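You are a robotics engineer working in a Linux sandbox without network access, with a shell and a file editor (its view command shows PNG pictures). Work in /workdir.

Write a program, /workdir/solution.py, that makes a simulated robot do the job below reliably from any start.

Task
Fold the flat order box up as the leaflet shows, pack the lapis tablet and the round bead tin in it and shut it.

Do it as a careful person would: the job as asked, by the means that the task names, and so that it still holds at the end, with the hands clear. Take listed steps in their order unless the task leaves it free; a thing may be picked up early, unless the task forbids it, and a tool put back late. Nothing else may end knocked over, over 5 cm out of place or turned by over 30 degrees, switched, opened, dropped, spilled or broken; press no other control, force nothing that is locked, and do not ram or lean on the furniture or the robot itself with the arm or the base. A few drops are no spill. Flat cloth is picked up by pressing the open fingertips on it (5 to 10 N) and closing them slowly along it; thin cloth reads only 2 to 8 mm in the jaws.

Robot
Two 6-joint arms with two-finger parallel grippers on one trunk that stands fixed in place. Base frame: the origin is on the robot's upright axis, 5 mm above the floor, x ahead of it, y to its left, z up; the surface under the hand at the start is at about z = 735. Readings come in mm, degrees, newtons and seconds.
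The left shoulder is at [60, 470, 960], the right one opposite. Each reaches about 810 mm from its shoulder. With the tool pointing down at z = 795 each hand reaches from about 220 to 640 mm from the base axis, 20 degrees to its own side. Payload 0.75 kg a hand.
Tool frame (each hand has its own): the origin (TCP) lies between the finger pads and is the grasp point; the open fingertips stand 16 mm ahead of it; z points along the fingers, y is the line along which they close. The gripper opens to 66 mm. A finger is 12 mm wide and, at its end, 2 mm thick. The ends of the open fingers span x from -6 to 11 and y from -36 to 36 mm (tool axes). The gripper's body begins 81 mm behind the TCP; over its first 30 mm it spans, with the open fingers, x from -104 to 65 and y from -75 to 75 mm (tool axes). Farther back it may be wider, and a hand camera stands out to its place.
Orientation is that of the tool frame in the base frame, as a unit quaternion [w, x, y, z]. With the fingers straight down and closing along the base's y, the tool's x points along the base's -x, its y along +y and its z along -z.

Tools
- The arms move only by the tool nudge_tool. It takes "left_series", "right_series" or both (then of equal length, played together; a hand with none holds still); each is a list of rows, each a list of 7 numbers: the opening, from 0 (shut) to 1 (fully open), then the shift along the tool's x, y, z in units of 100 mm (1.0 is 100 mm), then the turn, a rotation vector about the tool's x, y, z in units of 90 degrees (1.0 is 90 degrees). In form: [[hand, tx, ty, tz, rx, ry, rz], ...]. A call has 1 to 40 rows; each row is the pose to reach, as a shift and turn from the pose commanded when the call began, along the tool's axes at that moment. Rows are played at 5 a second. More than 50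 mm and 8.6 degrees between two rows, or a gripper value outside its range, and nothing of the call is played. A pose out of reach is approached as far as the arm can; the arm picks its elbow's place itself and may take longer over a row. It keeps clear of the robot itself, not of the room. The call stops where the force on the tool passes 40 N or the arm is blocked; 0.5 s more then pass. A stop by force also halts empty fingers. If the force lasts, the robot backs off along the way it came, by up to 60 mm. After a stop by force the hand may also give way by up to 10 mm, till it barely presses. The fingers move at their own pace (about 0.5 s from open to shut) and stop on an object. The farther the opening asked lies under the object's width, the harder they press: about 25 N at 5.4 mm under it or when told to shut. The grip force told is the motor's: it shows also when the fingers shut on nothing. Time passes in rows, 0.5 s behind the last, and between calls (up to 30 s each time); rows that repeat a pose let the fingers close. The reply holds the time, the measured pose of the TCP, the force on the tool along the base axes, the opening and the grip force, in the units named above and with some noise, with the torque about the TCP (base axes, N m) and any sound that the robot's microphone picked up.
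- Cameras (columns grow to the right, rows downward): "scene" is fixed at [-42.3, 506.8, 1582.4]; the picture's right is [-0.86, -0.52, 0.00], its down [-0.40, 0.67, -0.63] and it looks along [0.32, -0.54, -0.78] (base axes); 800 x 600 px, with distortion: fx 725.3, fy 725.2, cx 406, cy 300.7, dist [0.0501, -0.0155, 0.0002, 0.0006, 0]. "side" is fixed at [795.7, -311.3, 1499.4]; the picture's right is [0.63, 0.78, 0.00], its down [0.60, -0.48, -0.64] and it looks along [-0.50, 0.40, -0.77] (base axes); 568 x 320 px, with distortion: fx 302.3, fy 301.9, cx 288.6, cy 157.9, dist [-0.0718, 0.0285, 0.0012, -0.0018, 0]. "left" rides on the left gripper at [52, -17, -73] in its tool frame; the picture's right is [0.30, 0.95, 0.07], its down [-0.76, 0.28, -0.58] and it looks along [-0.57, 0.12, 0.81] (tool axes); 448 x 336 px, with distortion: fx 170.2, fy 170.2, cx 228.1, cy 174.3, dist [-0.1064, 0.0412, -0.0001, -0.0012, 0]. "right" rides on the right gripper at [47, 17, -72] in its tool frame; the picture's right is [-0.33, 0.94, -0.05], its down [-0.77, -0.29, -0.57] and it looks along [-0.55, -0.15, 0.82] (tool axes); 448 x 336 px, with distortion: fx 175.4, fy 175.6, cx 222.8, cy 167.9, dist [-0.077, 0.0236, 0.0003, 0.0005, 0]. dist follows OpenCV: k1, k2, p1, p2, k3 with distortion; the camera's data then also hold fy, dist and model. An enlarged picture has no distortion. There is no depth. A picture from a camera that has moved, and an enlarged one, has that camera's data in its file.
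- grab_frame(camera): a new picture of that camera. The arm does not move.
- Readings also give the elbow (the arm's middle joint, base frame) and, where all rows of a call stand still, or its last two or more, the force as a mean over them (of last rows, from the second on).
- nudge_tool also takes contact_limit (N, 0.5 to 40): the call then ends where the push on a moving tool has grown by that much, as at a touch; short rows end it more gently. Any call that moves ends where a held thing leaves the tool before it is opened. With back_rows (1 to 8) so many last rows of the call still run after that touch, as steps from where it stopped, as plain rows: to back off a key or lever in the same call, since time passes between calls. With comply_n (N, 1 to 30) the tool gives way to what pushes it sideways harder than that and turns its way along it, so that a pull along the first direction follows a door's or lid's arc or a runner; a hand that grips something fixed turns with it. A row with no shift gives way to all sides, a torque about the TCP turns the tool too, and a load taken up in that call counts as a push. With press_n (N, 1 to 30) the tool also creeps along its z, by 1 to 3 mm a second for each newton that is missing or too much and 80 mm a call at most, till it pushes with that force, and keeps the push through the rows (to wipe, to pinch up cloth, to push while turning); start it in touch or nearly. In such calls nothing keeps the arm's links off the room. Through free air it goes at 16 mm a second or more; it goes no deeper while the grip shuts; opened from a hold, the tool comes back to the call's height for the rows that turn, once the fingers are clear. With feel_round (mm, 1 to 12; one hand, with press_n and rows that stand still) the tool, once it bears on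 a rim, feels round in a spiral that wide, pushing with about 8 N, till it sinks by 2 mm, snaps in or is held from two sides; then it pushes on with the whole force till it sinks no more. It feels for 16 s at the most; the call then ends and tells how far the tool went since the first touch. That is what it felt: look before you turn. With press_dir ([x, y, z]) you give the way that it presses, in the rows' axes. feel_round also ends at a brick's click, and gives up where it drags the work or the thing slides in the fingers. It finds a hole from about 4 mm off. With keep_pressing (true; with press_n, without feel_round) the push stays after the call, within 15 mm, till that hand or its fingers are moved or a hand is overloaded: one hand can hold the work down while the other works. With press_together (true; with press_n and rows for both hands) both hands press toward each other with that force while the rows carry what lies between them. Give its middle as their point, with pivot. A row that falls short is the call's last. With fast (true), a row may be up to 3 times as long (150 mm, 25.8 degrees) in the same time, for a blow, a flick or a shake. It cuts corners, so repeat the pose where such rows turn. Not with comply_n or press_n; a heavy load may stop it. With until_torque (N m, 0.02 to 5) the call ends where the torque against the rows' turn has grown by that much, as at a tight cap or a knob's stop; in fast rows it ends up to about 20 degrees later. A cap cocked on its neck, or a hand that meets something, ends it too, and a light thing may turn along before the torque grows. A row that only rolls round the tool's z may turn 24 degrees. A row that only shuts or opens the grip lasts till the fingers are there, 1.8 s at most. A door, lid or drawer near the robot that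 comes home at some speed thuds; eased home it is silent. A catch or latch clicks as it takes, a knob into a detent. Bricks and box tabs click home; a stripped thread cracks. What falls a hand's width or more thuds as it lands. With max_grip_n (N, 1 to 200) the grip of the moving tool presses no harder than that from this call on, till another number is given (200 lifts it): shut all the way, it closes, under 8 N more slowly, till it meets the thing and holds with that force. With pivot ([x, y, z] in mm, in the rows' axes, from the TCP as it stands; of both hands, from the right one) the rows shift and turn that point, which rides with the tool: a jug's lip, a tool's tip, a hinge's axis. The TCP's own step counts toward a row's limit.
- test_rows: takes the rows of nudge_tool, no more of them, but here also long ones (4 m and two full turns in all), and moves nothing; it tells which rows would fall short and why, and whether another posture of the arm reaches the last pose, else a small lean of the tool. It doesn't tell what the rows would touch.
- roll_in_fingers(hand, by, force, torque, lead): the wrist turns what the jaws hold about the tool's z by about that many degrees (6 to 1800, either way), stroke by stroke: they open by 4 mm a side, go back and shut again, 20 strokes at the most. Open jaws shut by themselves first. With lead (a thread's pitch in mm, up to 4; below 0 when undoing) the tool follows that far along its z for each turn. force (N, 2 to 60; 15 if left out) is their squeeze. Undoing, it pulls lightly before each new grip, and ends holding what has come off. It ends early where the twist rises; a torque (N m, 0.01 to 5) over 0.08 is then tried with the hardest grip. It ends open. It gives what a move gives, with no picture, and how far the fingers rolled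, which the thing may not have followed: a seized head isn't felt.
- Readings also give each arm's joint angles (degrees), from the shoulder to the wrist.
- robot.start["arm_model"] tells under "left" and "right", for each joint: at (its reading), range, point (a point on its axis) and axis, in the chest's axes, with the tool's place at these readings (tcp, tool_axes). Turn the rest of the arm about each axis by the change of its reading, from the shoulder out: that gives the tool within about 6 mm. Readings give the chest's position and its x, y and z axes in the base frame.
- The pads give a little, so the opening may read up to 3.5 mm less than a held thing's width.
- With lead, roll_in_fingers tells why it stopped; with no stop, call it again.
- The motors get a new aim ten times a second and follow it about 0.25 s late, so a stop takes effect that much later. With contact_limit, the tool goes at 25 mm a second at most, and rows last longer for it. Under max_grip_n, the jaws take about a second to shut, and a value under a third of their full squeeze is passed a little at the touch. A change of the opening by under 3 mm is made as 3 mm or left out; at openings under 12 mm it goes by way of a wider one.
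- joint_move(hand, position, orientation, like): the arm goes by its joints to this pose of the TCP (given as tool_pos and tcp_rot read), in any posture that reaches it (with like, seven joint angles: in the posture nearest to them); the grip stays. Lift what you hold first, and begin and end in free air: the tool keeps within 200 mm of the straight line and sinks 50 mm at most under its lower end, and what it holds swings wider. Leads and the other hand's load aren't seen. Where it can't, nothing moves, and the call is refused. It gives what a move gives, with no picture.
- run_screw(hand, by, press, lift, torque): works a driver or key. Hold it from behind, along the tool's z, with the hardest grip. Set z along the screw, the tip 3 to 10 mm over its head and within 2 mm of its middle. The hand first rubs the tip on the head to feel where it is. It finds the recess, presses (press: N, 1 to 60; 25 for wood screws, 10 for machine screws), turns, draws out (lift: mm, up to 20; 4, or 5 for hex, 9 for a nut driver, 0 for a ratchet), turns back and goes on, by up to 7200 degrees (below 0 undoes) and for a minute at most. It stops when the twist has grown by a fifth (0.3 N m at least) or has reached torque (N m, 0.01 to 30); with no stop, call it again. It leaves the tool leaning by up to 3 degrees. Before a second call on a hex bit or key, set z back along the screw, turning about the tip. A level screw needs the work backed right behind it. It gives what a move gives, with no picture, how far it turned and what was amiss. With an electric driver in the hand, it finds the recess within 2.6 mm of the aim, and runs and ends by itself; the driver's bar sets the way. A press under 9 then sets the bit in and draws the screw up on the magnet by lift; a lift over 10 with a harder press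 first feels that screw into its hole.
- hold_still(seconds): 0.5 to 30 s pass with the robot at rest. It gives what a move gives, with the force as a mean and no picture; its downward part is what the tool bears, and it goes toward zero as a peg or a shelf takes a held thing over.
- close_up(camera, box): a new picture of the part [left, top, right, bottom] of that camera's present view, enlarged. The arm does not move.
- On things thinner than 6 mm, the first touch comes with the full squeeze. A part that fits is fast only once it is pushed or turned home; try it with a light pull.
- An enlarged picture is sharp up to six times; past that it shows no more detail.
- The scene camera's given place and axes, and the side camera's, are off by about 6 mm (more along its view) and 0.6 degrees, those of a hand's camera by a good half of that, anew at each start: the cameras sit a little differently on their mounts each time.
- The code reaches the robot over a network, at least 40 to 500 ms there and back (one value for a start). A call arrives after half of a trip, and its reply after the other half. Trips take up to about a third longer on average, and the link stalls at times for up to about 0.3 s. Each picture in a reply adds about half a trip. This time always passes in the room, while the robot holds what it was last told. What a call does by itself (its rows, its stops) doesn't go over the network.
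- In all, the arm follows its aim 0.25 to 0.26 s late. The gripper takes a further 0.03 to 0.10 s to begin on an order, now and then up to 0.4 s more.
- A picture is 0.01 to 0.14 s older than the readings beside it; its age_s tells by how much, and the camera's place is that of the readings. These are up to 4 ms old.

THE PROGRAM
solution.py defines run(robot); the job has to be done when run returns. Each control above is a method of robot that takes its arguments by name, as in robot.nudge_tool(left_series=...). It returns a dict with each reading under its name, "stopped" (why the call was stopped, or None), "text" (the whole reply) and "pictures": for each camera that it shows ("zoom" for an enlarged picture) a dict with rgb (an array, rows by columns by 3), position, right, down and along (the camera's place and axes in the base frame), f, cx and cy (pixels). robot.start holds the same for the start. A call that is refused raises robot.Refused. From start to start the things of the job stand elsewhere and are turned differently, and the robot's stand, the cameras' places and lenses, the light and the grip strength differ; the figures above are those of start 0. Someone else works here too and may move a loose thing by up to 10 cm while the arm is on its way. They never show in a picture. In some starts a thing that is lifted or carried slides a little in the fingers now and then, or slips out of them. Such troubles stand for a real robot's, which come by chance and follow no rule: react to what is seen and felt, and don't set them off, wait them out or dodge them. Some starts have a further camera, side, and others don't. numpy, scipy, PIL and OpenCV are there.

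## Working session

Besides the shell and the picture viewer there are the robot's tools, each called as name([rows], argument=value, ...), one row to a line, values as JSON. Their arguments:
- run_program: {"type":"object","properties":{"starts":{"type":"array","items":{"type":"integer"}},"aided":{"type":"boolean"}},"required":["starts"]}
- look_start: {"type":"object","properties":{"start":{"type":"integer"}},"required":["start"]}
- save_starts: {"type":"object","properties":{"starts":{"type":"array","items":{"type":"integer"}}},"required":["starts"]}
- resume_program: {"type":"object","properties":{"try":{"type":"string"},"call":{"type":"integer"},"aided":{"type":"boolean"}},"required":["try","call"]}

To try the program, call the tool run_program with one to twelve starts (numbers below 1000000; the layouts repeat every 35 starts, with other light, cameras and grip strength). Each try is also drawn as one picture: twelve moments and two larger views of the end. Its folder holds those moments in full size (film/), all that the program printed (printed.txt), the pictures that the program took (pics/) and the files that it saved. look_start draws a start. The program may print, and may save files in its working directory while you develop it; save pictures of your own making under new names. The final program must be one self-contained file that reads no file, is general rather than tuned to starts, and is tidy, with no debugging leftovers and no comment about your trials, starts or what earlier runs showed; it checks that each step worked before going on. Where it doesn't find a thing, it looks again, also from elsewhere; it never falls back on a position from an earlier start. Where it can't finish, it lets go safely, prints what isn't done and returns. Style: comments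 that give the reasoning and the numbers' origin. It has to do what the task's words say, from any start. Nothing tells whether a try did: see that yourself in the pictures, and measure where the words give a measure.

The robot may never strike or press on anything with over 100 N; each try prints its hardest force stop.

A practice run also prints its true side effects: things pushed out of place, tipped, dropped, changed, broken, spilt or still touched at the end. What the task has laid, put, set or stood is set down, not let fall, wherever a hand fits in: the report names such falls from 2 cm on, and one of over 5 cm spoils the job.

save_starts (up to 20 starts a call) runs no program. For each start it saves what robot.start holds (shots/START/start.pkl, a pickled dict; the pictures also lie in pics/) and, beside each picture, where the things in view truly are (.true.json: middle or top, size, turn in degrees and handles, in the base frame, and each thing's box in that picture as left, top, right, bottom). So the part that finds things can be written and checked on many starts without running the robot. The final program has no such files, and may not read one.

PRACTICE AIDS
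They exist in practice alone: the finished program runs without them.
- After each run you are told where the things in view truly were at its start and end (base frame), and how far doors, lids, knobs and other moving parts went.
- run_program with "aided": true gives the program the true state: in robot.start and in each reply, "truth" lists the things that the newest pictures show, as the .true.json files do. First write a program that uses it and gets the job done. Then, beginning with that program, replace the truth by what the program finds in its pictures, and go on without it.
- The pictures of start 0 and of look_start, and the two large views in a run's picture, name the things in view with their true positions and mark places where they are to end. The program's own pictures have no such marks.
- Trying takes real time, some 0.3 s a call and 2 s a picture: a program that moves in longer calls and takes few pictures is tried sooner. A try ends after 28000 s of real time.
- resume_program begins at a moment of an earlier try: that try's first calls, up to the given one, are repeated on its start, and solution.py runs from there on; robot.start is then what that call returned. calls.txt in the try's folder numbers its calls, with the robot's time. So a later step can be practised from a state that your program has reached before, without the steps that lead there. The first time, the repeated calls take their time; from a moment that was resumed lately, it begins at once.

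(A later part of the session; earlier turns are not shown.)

View /workdir/tmp/m.jpg

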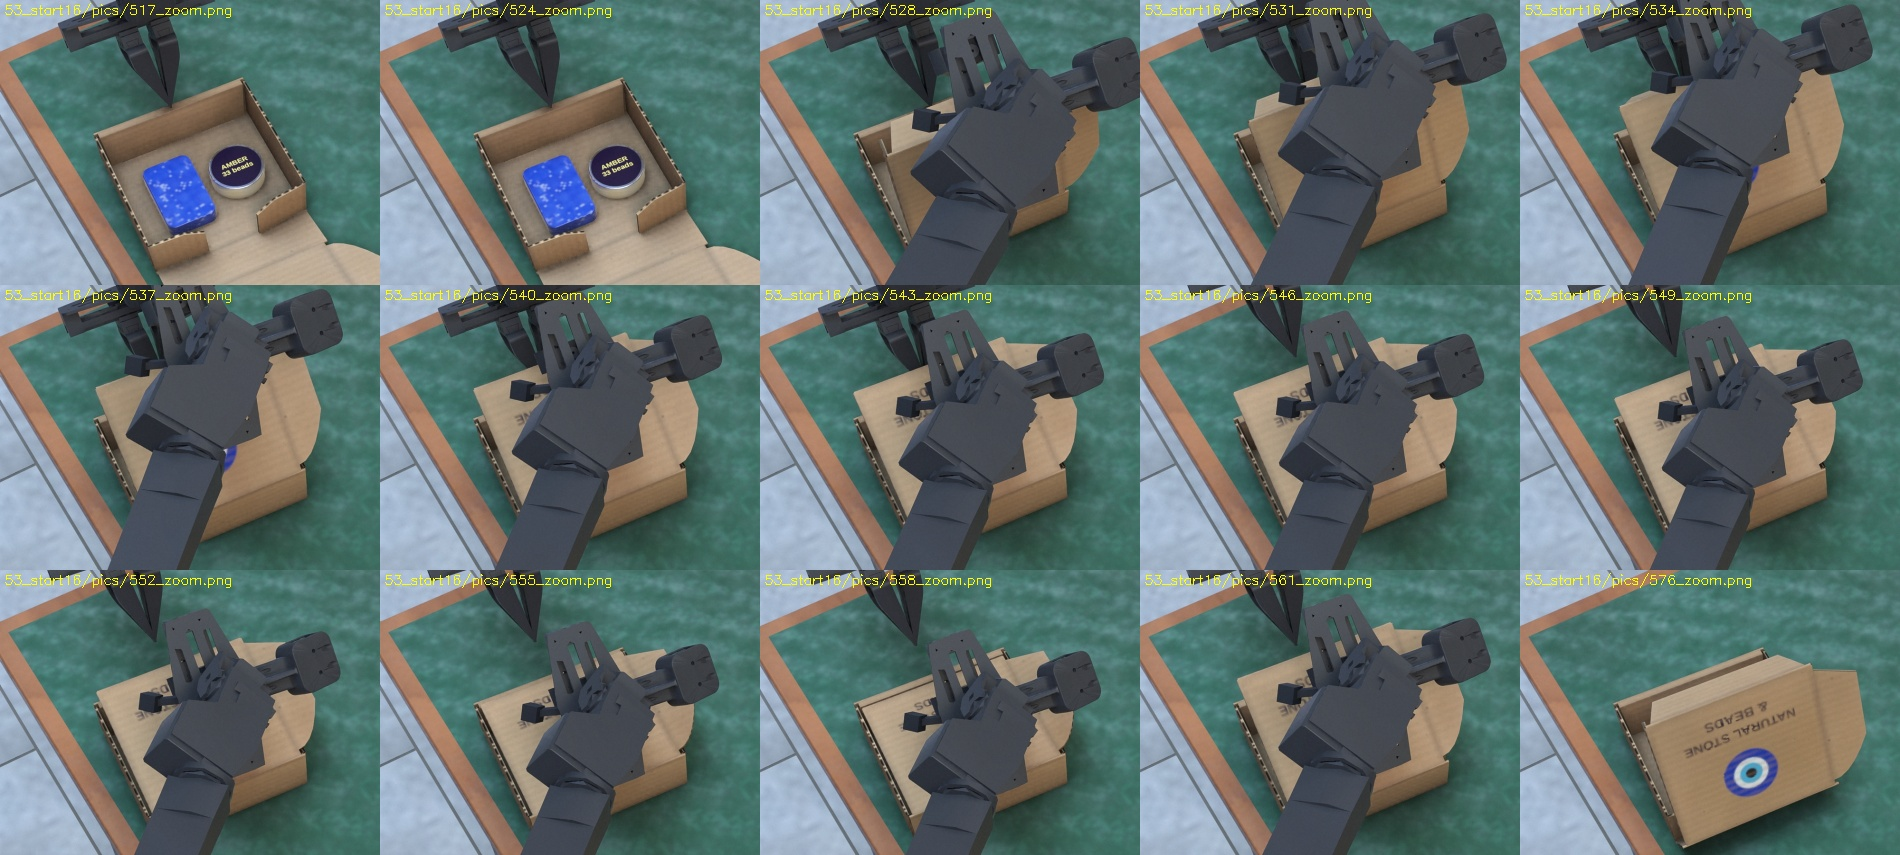

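```bash
cd /workdir && wc -l src/*.py *.py && cat src/50_job.py
```

```text
    97 src/10_geometry.py
    33 src/15_hand.py
   248 src/20_arm.py
    96 src/30_box.py
   241 src/35_vision.py
   102 src/40_room.py
   245 src/50_job.py
    42 src/dev.py
    25 src/devhand.py
     8 an.py
    11 an2.py
    35 c1.py
    15 cal1.py
    22 cal2.py
     3 cal7.py
     3 cal_start7.py
    24 col.py
    17 col2.py
    11 d.py
     7 d_all.py
    18 e1.py
    14 e2.py
    18 e3.py
    30 e4.py
    29 e5.py
    18 e6.py
    17 e7.py
    21 e8.py
    36 fake.py
    32 geo.py
    84 k.py
    51 kin0.py
    25 kin1.py
     4 lg.py
    59 lib0.py
     3 mkcal.py
    15 mont.py
    65 p1.py
    65 p2.py
    14 rect.py
    16 sag.py
    24 sag2.py
  1208 solution.py
    16 stiff.py
    19 tf1.py
    49 tf2.py
    10 tf3.py
    16 top.py
    20 top2.py
    13 top3.py
    11 tv1.py
  3305 total
# ---------------------------------------------------------------- the job

Item = namedtuple("Item", "frame size")     # frame: middle of its underside, x along its length


class Job:
    def __init__(self, robot):
        self.robot = robot
        self.room = Room(735)
        self.arms = Mover(robot, self.room)
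        self.left, self.right = self.arms.both

    # ------------------------------------------------------------ moving about the box

    def at(self, point, axes, grip=None, finger=0, push=(0, 0, 0)):
        """A step told in the box's frame, for the middle between the fingertips or for one of them."""
        frame = self.box.frame
        return Step(frame @ pose(point, axes) @ pose([0, -finger * (grip or 0) / 2, 0]), grip, frame[:3, :3] @ push)

    def go(self, arm, path, speed=60, rest=0):
        if not self.arms.move({arm: path}, speed, free=False, rest=rest):
            raise Trouble("a hand was stopped")

    def headroom(self):
        top = max(apply(T, slab(name)[1])[:, 2].max() for name, T in self.box.places().items())
        return max(top - self.room.table, 20) + 25

    def approach(self, arm, step):
        self.arms.travel(arm, step, self.headroom())

    def park(self, arm):
        self.approach(arm, Step(pose([320, arm.side * 340, self.room.table + 150], slanted(arm, 15))))

    def hold(self, arm, x, y, brace=(0, 0), beside=()):
        """Pin the card to the table with both fingertips."""
        step, = self.arms.roomiest(arm, [[self.at([x, y, 4], slanted(arm, lean, 0, turn * arm.side) @ rz(roll), 0)]
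                                         for roll in (0, 45, -45, 90, -90) for lean in (36, 28, 20)
                                         for turn in (0, 20, 40)], beside)
        self.approach(arm, step._replace(pose=raised(step.pose, 9 + max(0, BACK_Y - y) * sin(self.box.angles["back wall"]))))
        self.go(arm, [step, step._replace(push=self.box.frame[:3, :3] @ [*brace, -45])], 40)

    # ------------------------------------------------------------ the tablet and the tin

    def grasps(self, item):
        """Ways to take an item across its width, told in its frame: upright ones first."""
        turns = range(0, 360, 30) if item.size[0] == item.size[1] else (0, 180)
        return [pose(Z * (3 + 5 * sin(abs(lean))), rz(turn) @ ry(lean) @ aim(-Z, Y)) @ pose(Z * abs(lean) / 45)
                for lean in (0, 15, -15, 30, -30, 42, -42) for turn in turns]

    def carry(self, arm, item, places):
        """Take an item to the first of these places that suits."""
        wide = min(OPEN, item.size[1] + 14)
        take, put = self.arms.roomiest(arm, [[Step(item.frame @ grasp, OPEN), Step(place @ grasp, wide)]
                                             for grasp in self.grasps(item) for place in places])
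        self.approach(arm, take._replace(pose=raised(take.pose, 24)))
        self.go(arm, [take, take._replace(grip=item.size[1] - 9)], 40, rest=3)
        self.arms.travel(arm, Step(raised(put.pose, 8)), self.headroom() + 10)
        self.go(arm, [Step(put.pose, push=-3 * Z)], 30, rest=1)
        self.go(arm, put, rest=2)

    # ------------------------------------------------------------ folding

    def stance(self, arm, crease, along, lean, tilt):
        """Steps for the finger that works from outside an edge, told by its distance out from the
        crease and its height. Tilted outward, its inner face is a ramp for the card."""
        panel = PANELS[crease]
        out, axis = panel.out, np.cross(Z, panel.out)
        axes = about(axis, tilt) @ slanted(arm, lean, 0, 90 * out[1])

        def step(x, z, push=0, down=0, grip=OPEN):
            return self.at(panel.hinge + along * abs(axis) + x * out + (z + 4.85 * sin(lean)) * Z, axes, grip,
                           np.sign(axes[:, 1] @ out), -push * out - down * Z)

        return step

    def get_under(self, arm, step, name, length, hold, force=26, lift=24):
        """Rub an edge up off the table until it stays high enough for a fingertip to go under it."""
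        self.approach(arm, step(length + 7, 8))
        for _ in range(5):
            if apply(self.box.places()[name], slab(name)[0])[:, 2].max() > self.room.table + 4:
                return
            hold()
            self.go(arm, [step(length + 7, 3), step(length + 7, -1, 0, 4), step(length - 2, -1, 3, 4),
                          step(length, 0, force, 4)], 20)
            self.go(arm, [step(length * cos(a), length * sin(a), force) for a in np.linspace(0, lift, 4)[1:]], 12 + length / 5)
            self.go(arm, [step(length + 3, length * sin(lift - 4)), step(length + 10, 10)], 60)
            self.box.angles[name] = 8
            self.look()
        raise Trouble(f"the {name} does not come off the table")

    def fold(self, name, along, angle, rest, under=2, **holding):
        arm, panel = self.right, PANELS[name]
        length = (panel.outline @ panel.out[:2]).max() - panel.hinge @ panel.out

        def hold():
            if not self.left.push.any():
                self.hold(self.left, **holding, beside=[step(*arc(a, 12, 0)) for a in (90, angle)])
                self.look()

        def arc(a, depth, push):
            b = max(a, 70)
            return (length * cos(a) + 1.5 * sin(a) - depth * cos(b), 1.5 + length * sin(a) - 1.5 * cos(a) - depth * sin(b),
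                    push * sin(b), -push * cos(b), OPEN - a / 3)

        step = max([self.stance(arm, name, along, lean, tilt) for tilt in (15, 8) for lean in (27, 18, 10, 0)],
                   key=lambda step: self.arms.margin(arm, [step(length + 6, 0), step(*arc(70, 12, 0)), step(*arc(angle, 12, 0))]))
        self.get_under(arm, step, name, length, hold)
        self.go(arm, [step(length + 6, 1), step(length - under, 1)], 30)
        hold()
        self.go(arm, [step(length - under, 1, 8), step(*arc(20, 10, 8)), step(*arc(35, 13, 8))], 30)
        self.go(arm, [step(*arc(a, 12, 12)) for a in np.linspace(50, angle, 7)], 60, rest=rest)
        self.go(arm, [step(*arc(a, 10, 0)) for a in np.linspace(angle, angle / 2, 4)] + [step(length / 2, 65, 0, 0, 50)], 80)
        self.box.angles[name] = .6 * (angle - 10)
        self.look()

    def slide(self, arm, shift):
        """Wipe the flat blank along under both fingertips."""
        step = self.at([0, -30, 4], slanted(arm, 15), 60)
        self.approach(arm, step._replace(pose=raised(step.pose, 5)))
        self.arms.move({arm: [step] * 6 + [Step(pose(shift) @ step.pose)]}, 40, False, press_n=5,
                       press_dir=(-step.pose[2, :3]).tolist())
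        arm.in_step = False
        self.arms.lift(arm, 50)
        self.box.frame = pose(shift) @ self.box.frame
        self.look()

    def side_grasp(self, arm, k, y, lean):
        a = self.box.angles[SIDES[k] + " side"]
        return self.at([k * (SIDE_X + 24 * cos(a)), y, 1.5 + 24 * sin(a)], slanted(arm, lean), 30)

    def shift(self, arm, sides, frame):
        """Carry the box by a raised side."""
        change = frame @ inv(self.box.frame)
        grasps = [self.side_grasp(arm, k, y, lean) for y in (0, -30, 30) for lean in (15, 30, 5) for k in sides]
        take, put = self.arms.roomiest(arm, [[grasp, Step(change @ grasp.pose, 0)] for grasp in grasps])
        self.approach(arm, take)
        self.go(arm, take._replace(grip=0), rest=3)
        self.go(arm, put, 80)
        self.go(arm, put._replace(grip=30), rest=2)
        self.box.frame = frame
        self.look()

    def slip_under(self, arm, outside, under, take, height):
        """Put a fingertip under a flat panel while the other hand raises the box by a side."""
        other = self.arms.other(arm)
        self.approach(other, take)
        self.go(other, take._replace(grip=0), rest=3)
        self.look()
        self.approach(arm, outside())
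        self.go(other, raised(take.pose, height))
        self.go(arm, under(), 40)
        self.go(other, [take.pose, Step(take.pose, push=-30 * Z)])
        self.look()

    def ear(self, arm, k, top):
        e = arm.side

        def plan(lean, tilt):
            def step(a, z, grip, finger, r=38):
                return self.at([k * (84 - r * sin(a)), e * (EAR_Y + 3 + r * cos(a)), z], slanted(arm, lean, tilt), grip, finger * k * e)

            return [[step(-25, 16, 45, 1)], [step(a, 16, 45, 1) for a in range(0, 81, 20)],
                    [step(a, 16, 45, 1) for a in (50, 20)] + [step(20, 60, 45, 1), step(10, 60, 20, -1), step(10, 30, 20, -1)],
                    [step(a, 30, 38 * sin(a) + np.interp(a, (90, 130), (14, 2)), -1) for a in range(30, 136, 15)],
                    [step(180, 30, top, 1)], [step(180, 30, 32, 1), step(180, 65, 32, 1)]]

        begin, *strokes = max([plan(lean, tilt * k) for tilt in (4, 0) for lean in (20, 12, 28)],
                              key=lambda p: self.arms.margin(arm, sum(p, [])))
        self.approach(arm, *begin)
        for stroke in strokes:
            self.go(arm, stroke)
        self.look()

    def front(self):
        arm = self.left

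        def step(y, z, lean, grip, finger, push=(0, 0)):
            return self.at([45, y, z], aim([0, -sin(lean), -cos(lean)], Y), grip, finger, [0, -push[0], -push[1]])

        def arc(a, r, grip=60, finger=1):
            return step(FRONT_Y + r * cos(a), 2 + r * sin(a), 45, grip, finger)

        def astride(y, z, lean, push=(0, 0)):
            return step(y, z, lean, (79 - y) / cos(lean), -1, push)

        self.slip_under(arm, lambda: arc(1, 114), lambda: arc(0, 86), self.side_grasp(self.right, 1, -25, 35), 20)
        self.go(arm, [arc(20, 65), arc(50, 44), arc(75, 38), arc(90, 38)])
        self.go(arm, [arc(60, 40), arc(30, 60), arc(30, 125), arc(25, 100, 0, -1)], 100)
        self.go(arm, [arc(a, 84, 0, -1) for a in (40, 60, 75)] + [astride(78, 88, 45, (3, 0))])
        self.go(arm, [astride(64, 86, 41, (4, 2)), astride(49, 78, 35, (3, 3)), astride(39, 66, 28, (0, 4)),
                      astride(34, 52, 22, (0, 4))])
        self.go(arm, [astride(34, 38, 12, (0, 4)), astride(34, 24, 0, (0, 5)),
                      astride(35, 7, 0, (0, 4))], 60)
        self.go(arm, astride(56, 6, 0), 20, rest=2)
        self.go(arm, step(96, 9, 0, OPEN, 1), rest=2)
        self.go(arm, [step(100, 36, 15, OPEN, 1), step(98, 38, 32, OPEN, 1), step(80, 38, 32, OPEN, 1), astride(38, 64, 30)], 80)
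        self.go(arm, [astride(37, 41, 14, (0, 2)), astride(43, 29, 3, (0, 2)), astride(52, 21, 0)], 50)
        self.go(arm, [astride(63, 18, 0), step(73, 18, 0, 7, 0)], 15, rest=2)
        self.go(self.right, Step(self.right.goal, 30), rest=2)
        self.look()
        press, = self.arms.roomiest(self.right, [[self.at([-62, 70.5, 52], slanted(self.right, lean, tilt), 0)]
                                                 for lean in (5, 10, 15) for tilt in (-6, -12, -18)])
        self.approach(self.right, press._replace(pose=raised(press.pose, 9)))
        for force in (10, 25, 40, 50):
            self.go(self.right, press._replace(push=-force * Z), 40)
        self.go(self.right, [press, raised(press.pose, 15)])
        self.go(arm, step(96, 18, 0, OPEN, 1), rest=3)
        self.look()

    def back(self):
        arm = self.right

        def arc(a, r, lean=45, grip=OPEN):
            return self.at([0, BACK_Y - r * cos(a), 2 + r * sin(a)], aim([0, sin(lean), -cos(lean)], Y), grip, -1)

        take, = self.arms.roomiest(self.left, [[self.side_grasp(self.left, k, -35, lean)] for lean in (10, 20) for k in SIDES])
        self.slip_under(arm, lambda: arc(.5, 243), lambda: arc(0, 218), take, 38)
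        self.go(arm, [arc(a, 214) for a in (15, 30, 45)], 100)
        self.go(arm, [arc(60, 208), arc(75, 200), arc(90, 195)], 100)
        self.go(arm, [arc(70, 200), arc(50, 208), arc(32, 220), arc(30, 290, 40), arc(45, 280, 30, 0)], 150)
        self.go(arm, [arc(55, 260, 25, 0), arc(62, 220, 20, 0), arc(58, 170, 15, 0)], 150)
        self.go(arm, [arc(a, 170, 15, 0) for a in (45, 30, 15, 1)], 80, rest=2)
        self.go(arm, arc(25, 170, 15, 0), 100)
        self.go(self.left, Step(self.left.goal, 30), rest=2)
        self.look()

    def shut(self):
        arm = self.right

        def step(hinge, a, r, grip, push=0):
            return self.at([0, BACK_Y - r * cos(a), hinge + 2 + r * sin(a)], aim([0, 1, -1], Y), grip, -1, -push * Z)

        stop = self.at([0, 73, 54], slanted(self.left, 35), 0)
        self.approach(self.left, stop._replace(pose=raised(stop.pose, 9)))
        self.go(self.left, [stop, stop._replace(push=-25 * Z)], 40)
        self.approach(arm, step(0, 2, 215, OPEN))
        self.go(arm, step(0, 2, 178, OPEN), 40)
        self.go(arm, [step(0, a, 175 - a / 6, OPEN) for a in (20, 40, 60, 75, 90)], 90)
        for a in (110, 125, 135, 145, 152):
            self.go(arm, step(WALL, a, 108, np.interp(a, (135, 150), (OPEN, 0))), 50)
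        self.go(self.left, [self.left.goal, self.at([0, 110, 70], slanted(self.left, 40))])
        for a in (160, 168, 180):
            self.go(arm, step(WALL, a, 108, 0), 30)
        self.go(arm, step(WALL, 180, 108, 0, 30), 30, rest=25)
        self.go(arm, step(WALL, 140, 108, 0), 30)
```

```bash
cd /workdir && cat src/10_geometry.py src/15_hand.py src/20_arm.py
```

```text
import re
from collections import namedtuple

import cv2
import numpy as np
from numpy.linalg import inv, norm
from scipy.optimize import least_squares
from scipy.spatial.distance import cdist
from scipy.spatial.transform import Rotation


class Trouble(Exception):
    """A step could not be brought off."""


# ---------------------------------------------------------------- geometry

X, Y, Z = np.eye(3)


def unit(v):
    v = np.asarray(v, float)
    return v / norm(v)


def sin(deg):
    return np.sin(np.radians(deg))


def cos(deg):
    return np.cos(np.radians(deg))


def rx(a):
    return np.array([[1, 0, 0], [0, cos(a), -sin(a)], [0, sin(a), cos(a)]])


def ry(a):
    return np.array([[cos(a), 0, sin(a)], [0, 1, 0], [-sin(a), 0, cos(a)]])


def rz(a):
    return np.array([[cos(a), -sin(a), 0], [sin(a), cos(a), 0], [0, 0, 1]])


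def about(axis, deg):
    return Rotation.from_rotvec(unit(axis) * deg, degrees=True).as_matrix()


def heading(v):
    return np.degrees(np.arctan2(v[1], v[0]))


def wrap(deg):
    return (deg + 180) % 360 - 180


def pose(place=(0, 0, 0), axes=np.eye(3)):
    T = np.eye(4)
    T[:3, :3], T[:3, 3] = axes, place
    return T


def apply(T, points):
    return np.asarray(points, float) @ T[:3, :3].T + T[:3, 3]


def small(v):
    """The pose of a shift (mm) and a rotation vector (degrees)."""
    return pose(v[:3], cv2.Rodrigues(np.radians(np.asarray(v[3:6], float)))[0])


def between(A, B):
    """The shift and turn that lead from pose A to pose B, in A's axes."""
    D = inv(A) @ B
    return np.r_[D[:3, 3], Rotation.from_matrix(D[:3, :3]).as_rotvec(degrees=True)]


def aim(along, closing):
    """Tool axes with the fingers pointing `along`, closing as nearly along `closing` as can be."""
    z = unit(along)
    y = unit(closing - z * np.dot(z, closing))
    return np.column_stack([np.cross(y, z), y, z])


def robust_fit(misses, doubt, values, rounds=4):
    """Least squares in which a miss beyond 1 counts less and less, and each value is expected
    within its `doubt` of zero. Gives the values and their covariance."""
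    for _ in range(rounds):
        now = misses(values)
        slopes = np.array([misses(values + step) - now for step in np.diag(doubt) / 1000]) * 1000
        weighted = slopes / (1 + now ** 2)
        covariance = inv(weighted @ slopes.T + np.eye(len(doubt)))
        values = values - doubt * (covariance @ (weighted @ now + values / doubt))
    return values, covariance * np.outer(doubt, doubt)


# ---------------------------------------------------------------- the hands

# A finger is a wedge, 9.7 by 2 mm at its tip. Per mm back from there, its half width, its
# thickness and the gap at its inner face grow by this much, and its middle drifts by this much
# along the tool's x (measured in pictures of it).
FINGER_WIDENS, FINGER_THICKENS, FINGER_GAP, FINGER_DRIFT = .275, .34, .09, -.075


def on_finger(side, opening, across, through, back):
    """A finger's point, `across` its width (-1 to 1) and `through` its thickness (0 to 1)."""
    grown = np.minimum(back, 65)
    y = opening / 2 + FINGER_GAP * grown + through * (2 + FINGER_THICKENS * grown)
    return np.stack([across * (4.85 + FINGER_WIDENS * grown) + FINGER_DRIFT * grown, side * y, -back], -1)


def balls(xs, ys, zs, radius):
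    return [(x, y, z, radius) for x in xs for y in ys for z in zs]


# The rest of a hand as balls that cover it, from the fingertips (measured in pictures of it).
HAND_BODY = np.array(balls((-29, -4, 21), range(-69, 70, 23), [-96], 12)     # the fingers' rail
                     + balls((-22, -4), (-15, 15), [-124], 26)               # motor
                     + balls([-4], [0], (-165, -205), 34)                    # wrist
                     + balls((-97, -70), (-11, 11), [-131], 25)              # housing on the back
                     + balls((30, 50), (-17, 17), [-100], 15))               # camera


def finger_balls(opening):
    back = np.array([8, 22, 42, 64])
    return np.vstack([np.column_stack([on_finger(side, opening, 0, .5, back), 4 + FINGER_WIDENS * back])
                      for side in (1, -1)])


# ---------------------------------------------------------------- the arms

TIP = pose([4, 0, 16])      # every pose in this program is that of the fingertips, not the TCP
OPEN = 66.0
ROW_UNITS = np.repeat([100., 90.], 3)
# Link lengths, from the joint points in arm_model: the upper arm is cranked 60 by 300.
UPPER, CRANK = np.hypot(60, 300), np.degrees(np.arctan2(60, 300))
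FOREARM, HAND = 300.0, 200.0
TOOL_AT_ZERO = np.array([[0, 0, 1.], [0, 1, 0], [-1, 0, 0]])
# A joint rests off its command by SAG degrees per N m of weight, give or take the PLAY that
# friction holds it in (measured as reading minus command; the rest is learnt while moving).
SAG = np.array([.26, .175, .11, .55, .43, 1.6])
PLAY = np.array([.21, .6, .48, .2, .27, .25])
PLAY_PER_NM = np.array([0, .07, 0, 0, 0, 0])

# A point of a path: the fingertips' pose, the opening (None keeps it) and a force to bear on with.
Step = namedtuple("Step", "pose grip push", defaults=(None, np.zeros(3)))


class Arm:
    """One arm's kinematics, with the errors between command, reading and true pose."""

    def __init__(self, name, start):
        model = start["arm_model"][name]
        self.name = name
        self.side = 1 if name == "left" else -1
        self.shoulder = np.add(model["point"][1], [0, 0, start["chest position"][2]])
        self.limits = np.delete(model["range"], 2, 0)
        self.offset = np.zeros(6)       # true joint angle minus reading
        self.flex = np.zeros(6)         # more of that, per N m of weight
        self.mount = np.eye(4)          # the hand camera, seen from the fingertips
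        self.way = np.zeros(6)          # which way each joint last turned, -1 to 1
        self.learnt = np.zeros((2, 6))  # what SAG and PLAY miss, turning down and turning up
        self.update(start)
        self.sent = self.q
        self.goal = self.tip
        self.grip = self.width
        self.push = np.zeros(3)
        self.free = True
        self.in_step = False            # whether `sent` is known, or only guessed from the reading

    def update(self, reply):
        w, *xyz = reply[self.name + "_tcp_rot"]
        axes = Rotation.from_quat([*xyz, w]).as_matrix()
        self.read = pose(reply[self.name + "_tool_pos"], axes) @ TIP
        # The pose is steadier than the angles told; these only pick the wrist's posture.
        told = np.delete(reply[self.name + "_joint angles"], 2)
        told[[0, 3, 5]] *= -self.side
        self.q = self.solve(self.read, told)
        self.width = reply[self.name + "_grip_width"]
        self.force = np.array(reply[self.name + "_wrist_force"])

    def chain(self, q):
        """Fingertip pose, elbow, wrist and the six joint axes."""
        waist = rz(q[0])
        elbow = self.shoulder + waist @ ry(q[1] + CRANK) @ Z * UPPER
        fore = waist @ ry(q[1] + q[2] - 90) @ rx(q[3])
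        wrist = elbow + fore[:, 0] * FOREARM
        hand = fore @ ry(q[4]) @ rx(q[5])
        axes = np.array([Z, waist[:, 1], waist[:, 1], fore[:, 0], fore[:, 1], hand[:, 0]])
        return pose(wrist + hand[:, 0] * HAND, hand @ TOOL_AT_ZERO) @ TIP, elbow, wrist, axes

    def forward(self, q):
        return self.chain(q)[0]

    def tcp(self, q):
        return self.forward(q) @ inv(TIP)

    def solve(self, T, like=None):
        """Joint angles for a pose; out of reach, those of the stretched arm."""
        w = apply(T, -TIP[:3, 3] - HAND * Z) - self.shoulder
        d = np.clip(norm(w), 50, UPPER + FOREARM - .01)
        q0 = heading(w)
        q1 = heading([w[2], norm(w[:2])]) - CRANK - np.degrees(
            np.arccos((UPPER ** 2 + d * d - FOREARM ** 2) / (2 * UPPER * d)))
        q2 = CRANK + np.degrees(np.arccos((d * d - UPPER ** 2 - FOREARM ** 2) / (2 * UPPER * FOREARM)))
        W = (rz(q0) @ ry(q1 + q2 - 90)).T @ T[:3, :3] @ TOOL_AT_ZERO.T
        q = np.array([q0, q1, q2, heading([-W[2, 0], W[1, 0]]),
                      np.degrees(np.arccos(np.clip(W[0, 0], -1, 1))), heading([W[0, 2], W[0, 1]])])
        flipped = wrap(q * [1, 1, 1, 1, -1, 1] + [0, 0, 0, 180, 0, 180])
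        if like is not None and abs(flipped - like).sum() < abs(q - like).sum():
            return flipped
        return q

    def slack(self, q):
        """Degrees left to the nearest joint limit, or to an elbow too straight to steer."""
        return min((q - self.limits[:, 0]).min(), (self.limits[:, 1] - q).min(), q[2] - CRANK - 10)

    def body(self, q, opening):
        """Balls (x, y, z, radius) that cover the fingers, the rest of the hand and the forearm."""
        T, elbow, wrist, _ = self.chain(q)
        hand = np.vstack([finger_balls(opening), HAND_BODY])
        forearm = np.linspace([*wrist, 36], [*elbow, 42], 7)
        return np.vstack([np.column_stack([apply(T, hand[:, :3]), hand[:, 3]]), forearm])

    def weight(self, q):
        """Torque of the links' weight on each joint, N m (rough masses: only its shape matters)."""
        T, elbow, wrist, axes = self.chain(q)
        places = np.array([self.shoulder, self.shoulder, elbow, wrist, wrist, wrist])
        torque = np.zeros(6)
        for kg, centre, borne_by in ((.8, .3 * self.shoulder + .7 * elbow, 2), (.75, (elbow + wrist) / 2, 3),
                                     (.9, apply(T, [-16, 0, -136]), 6)):
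            lever = (centre - places) / 1000
            torque[:borne_by] += (9.81 * kg * (lever[:, 0] * axes[:, 1] - lever[:, 1] * axes[:, 0]))[:borne_by]
        return torque

    def torque(self, q, force):
        """Joint torques, N m, that make the fingertips bear on with this force."""
        T, elbow, wrist, axes = self.chain(q)
        places = np.array([self.shoulder, self.shoulder, elbow, wrist, wrist, wrist])
        return (np.cross(T[:3, 3] - places, force) * axes).sum(1) / 1000

    def true_pose(self, q):
        return self.forward(q + self.offset + self.flex * self.weight(q))

    @property
    def tip(self):
        return self.true_pose(self.q)

    def reading_for(self, T, like=None):
        q = self.solve(T, like)
        return q - self.offset - self.flex * self.weight(q)

    def lag(self, q, way):
        """Reading minus command for joints that came to rest turning that way."""
        load = self.weight(q)
        learnt = (self.learnt[0] * (1 - way) + self.learnt[1] * (1 + way)) / 2
        return SAG * load - way * (PLAY + PLAY_PER_NM * abs(load)) + learnt

    def learn(self, rate):
        miss = np.clip(self.q - self.sent - self.lag(self.q, self.way), -.6, .6)
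        self.learnt[0] += rate * miss * (self.way < -.9)
        self.learnt[1] += rate * miss * (self.way > .9)
        self.learnt = np.clip(self.learnt, -1.5, 1.5)


class Arms:
    """Moves both arms through true fingertip poses, ahead of their sag and friction."""

    def __init__(self, robot):
        self.robot = robot
        self.left, self.right = self.both = Arm("left", robot.start), Arm("right", robot.start)
        self.reply = robot.start

    def other(self, arm):
        return self.left if arm is self.right else self.right

    def call(self, tool, **arguments):
        self.reply = getattr(self.robot, tool)(**arguments)
        for arm in self.both:
            arm.update(self.reply)
        return self.reply

    def swing(self, arm, T):
        """Go by the joints, through free air. This also tells us the command anew."""
        q = arm.reading_for(T)
        way = np.sign(q - arm.q)
        sent = q - arm.lag(q, way)
        tcp = arm.tcp(sent)
        like = np.insert(sent, 2, 0)
        like[[0, 4, 6]] *= -arm.side
        self.call("joint_move", hand=arm.name, position=tcp[:3, 3].tolist(), like=like.tolist(),
                  orientation=np.roll(Rotation.from_matrix(tcp[:3, :3]).as_quat(), 1).tolist())
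        arm.way, arm.sent, arm.goal, arm.in_step = way, sent, T, True

    def move(self, paths, speed=120, free=True, rest=0, **options):
        """Follow {arm: [Step or pose, ...]} at `speed` mm/s; lists of equal length go in step.
        `free` says that the hands end in the air, so the joints' lag can be learnt from them."""
        legs = {arm: [p if isinstance(p, Step) else Step(p) for p in (path if isinstance(path, list) else [path])]
                for arm, path in paths.items()}
        rows = {arm: [] for arm in legs}
        state = {arm: (Step(arm.goal, arm.grip, arm.push), arm.way,
                       arm.q if arm.free else arm.reading_for(arm.goal, arm.q)) for arm in legs}
        for k in range(max(map(len, legs.values()))):
            ends = {arm: leg[min(k, len(leg) - 1)] for arm, leg in legs.items()}
            spans = {arm: between(state[arm][0].pose, ends[arm].pose) for arm in legs}
            # Five rows a second. A degree of turn counts as 4 mm, what it moves the wrist by,
            # and a newton as 1 mm, what the arm gives under it.
            length = max(max(norm(s[:3]), 4 * norm(s[3:]), norm(ends[arm].push - state[arm][0].push))
                         for arm, s in spans.items())
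            count = int(length * 5 / speed + .9) or 1
            for arm, end in ends.items():
                begin, way, q = state[arm]
                end = end._replace(grip=begin.grip) if end.grip is None else end
                for t in np.arange(1, count + 1) / count:
                    before, q = q, arm.reading_for(begin.pose @ small(spans[arm] * t), q)
                    if arm.slack(q) < 2:
                        raise Trouble(f"the {arm.name} arm cannot reach {q.round()}")
                    way = np.clip(way + (q - before) / .04, -1, 1)
                    push = begin.push + (end.push - begin.push) * t
                    extra = SAG * arm.torque(q, push) if push.any() else 0
                    if end.push.any():
                        way = way * np.minimum(1, abs(q - before) / .02)   # at rest, friction needs no help
                    rows[arm].append((q - arm.lag(q, way) + extra, begin.grip + (end.grip - begin.grip) * t))
                state[arm] = end, way, q
        for arm in legs:
            rows[arm] += rows[arm][-1:] * rest
            (arm.goal, arm.grip, arm.push), arm.way, _ = state[arm]
            arm.free = free
        done = self.play(rows, options)
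        if done and free:
            for arm in legs:
                arm.learn(.5)
        return done

    def play(self, rows, options):
        """Send joint-space rows as nudges, halving any that pass 50 mm or 8.6 degrees."""
        todo = [{arm: (arm.tcp(q), grip) for arm, (q, grip) in zip(rows, row)} for row in zip(*rows.values())]
        while todo:
            first = last = {arm: (arm.tcp(arm.sent), arm.grip) for arm in self.both}
            series = []
            while todo and len(series) < 40:
                steps = {arm: between(last[arm][0], T) for arm, (T, _) in todo[0].items()}
                if any(norm(s[:3]) > 49 or norm(s[3:]) > 8.3 for s in steps.values()):
                    todo.insert(0, {arm: (last[arm][0] @ small(s / 2), todo[0][arm][1]) for arm, s in steps.items()})
                    continue
                last = todo.pop(0)
                series.append({arm: [grip / OPEN, *(between(first[arm][0], T) / ROW_UNITS).tolist()]
                               for arm, (T, grip) in last.items()})
                if any(norm(row[4:]) > 1.3 for row in series[-1].values()):
                    break       # a rotation vector wraps round at half a turn
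            reply = self.call("nudge_tool", **options,
                              **{arm.name + "_series": [row[arm] for row in series] for arm in last})
            for arm, (T, _) in last.items():
                arm.sent = arm.solve(T @ TIP, arm.q)
            if reply["stopped"] or "short by" in reply["text"]:
                for arm in self.both:
                    arm.sent, arm.in_step = arm.q - arm.lag(arm.q, 0 * arm.way), False
                let_go = re.search(r"row (\d+).*left the tool", reply["text"])
                if not let_go:
                    for arm in self.both:
                        arm.goal, arm.push = arm.tip, np.zeros(3)
                    return False
                # Card that gives way in the jaws stops a call like a lost load, and slackens both
                # hands. Go on: whoever carries something checks the grip afterwards.
                left = [{arm: (first[arm][0] @ small(row[1:] * ROW_UNITS), row[0] * OPEN) for arm, row in both.items()}
                        for both in series[int(let_go[1]) - 1:]]
                todo = [{**first, **row} for row in left + todo]
        return True

    def settle(self, arm, within=1.0):
        """Repeat the goal until the fingertips read that near to it."""
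        for _ in range(4):
            if norm(between(arm.tip, arm.goal)[:3]) < within:
                break
            self.move({arm: arm.goal})
```

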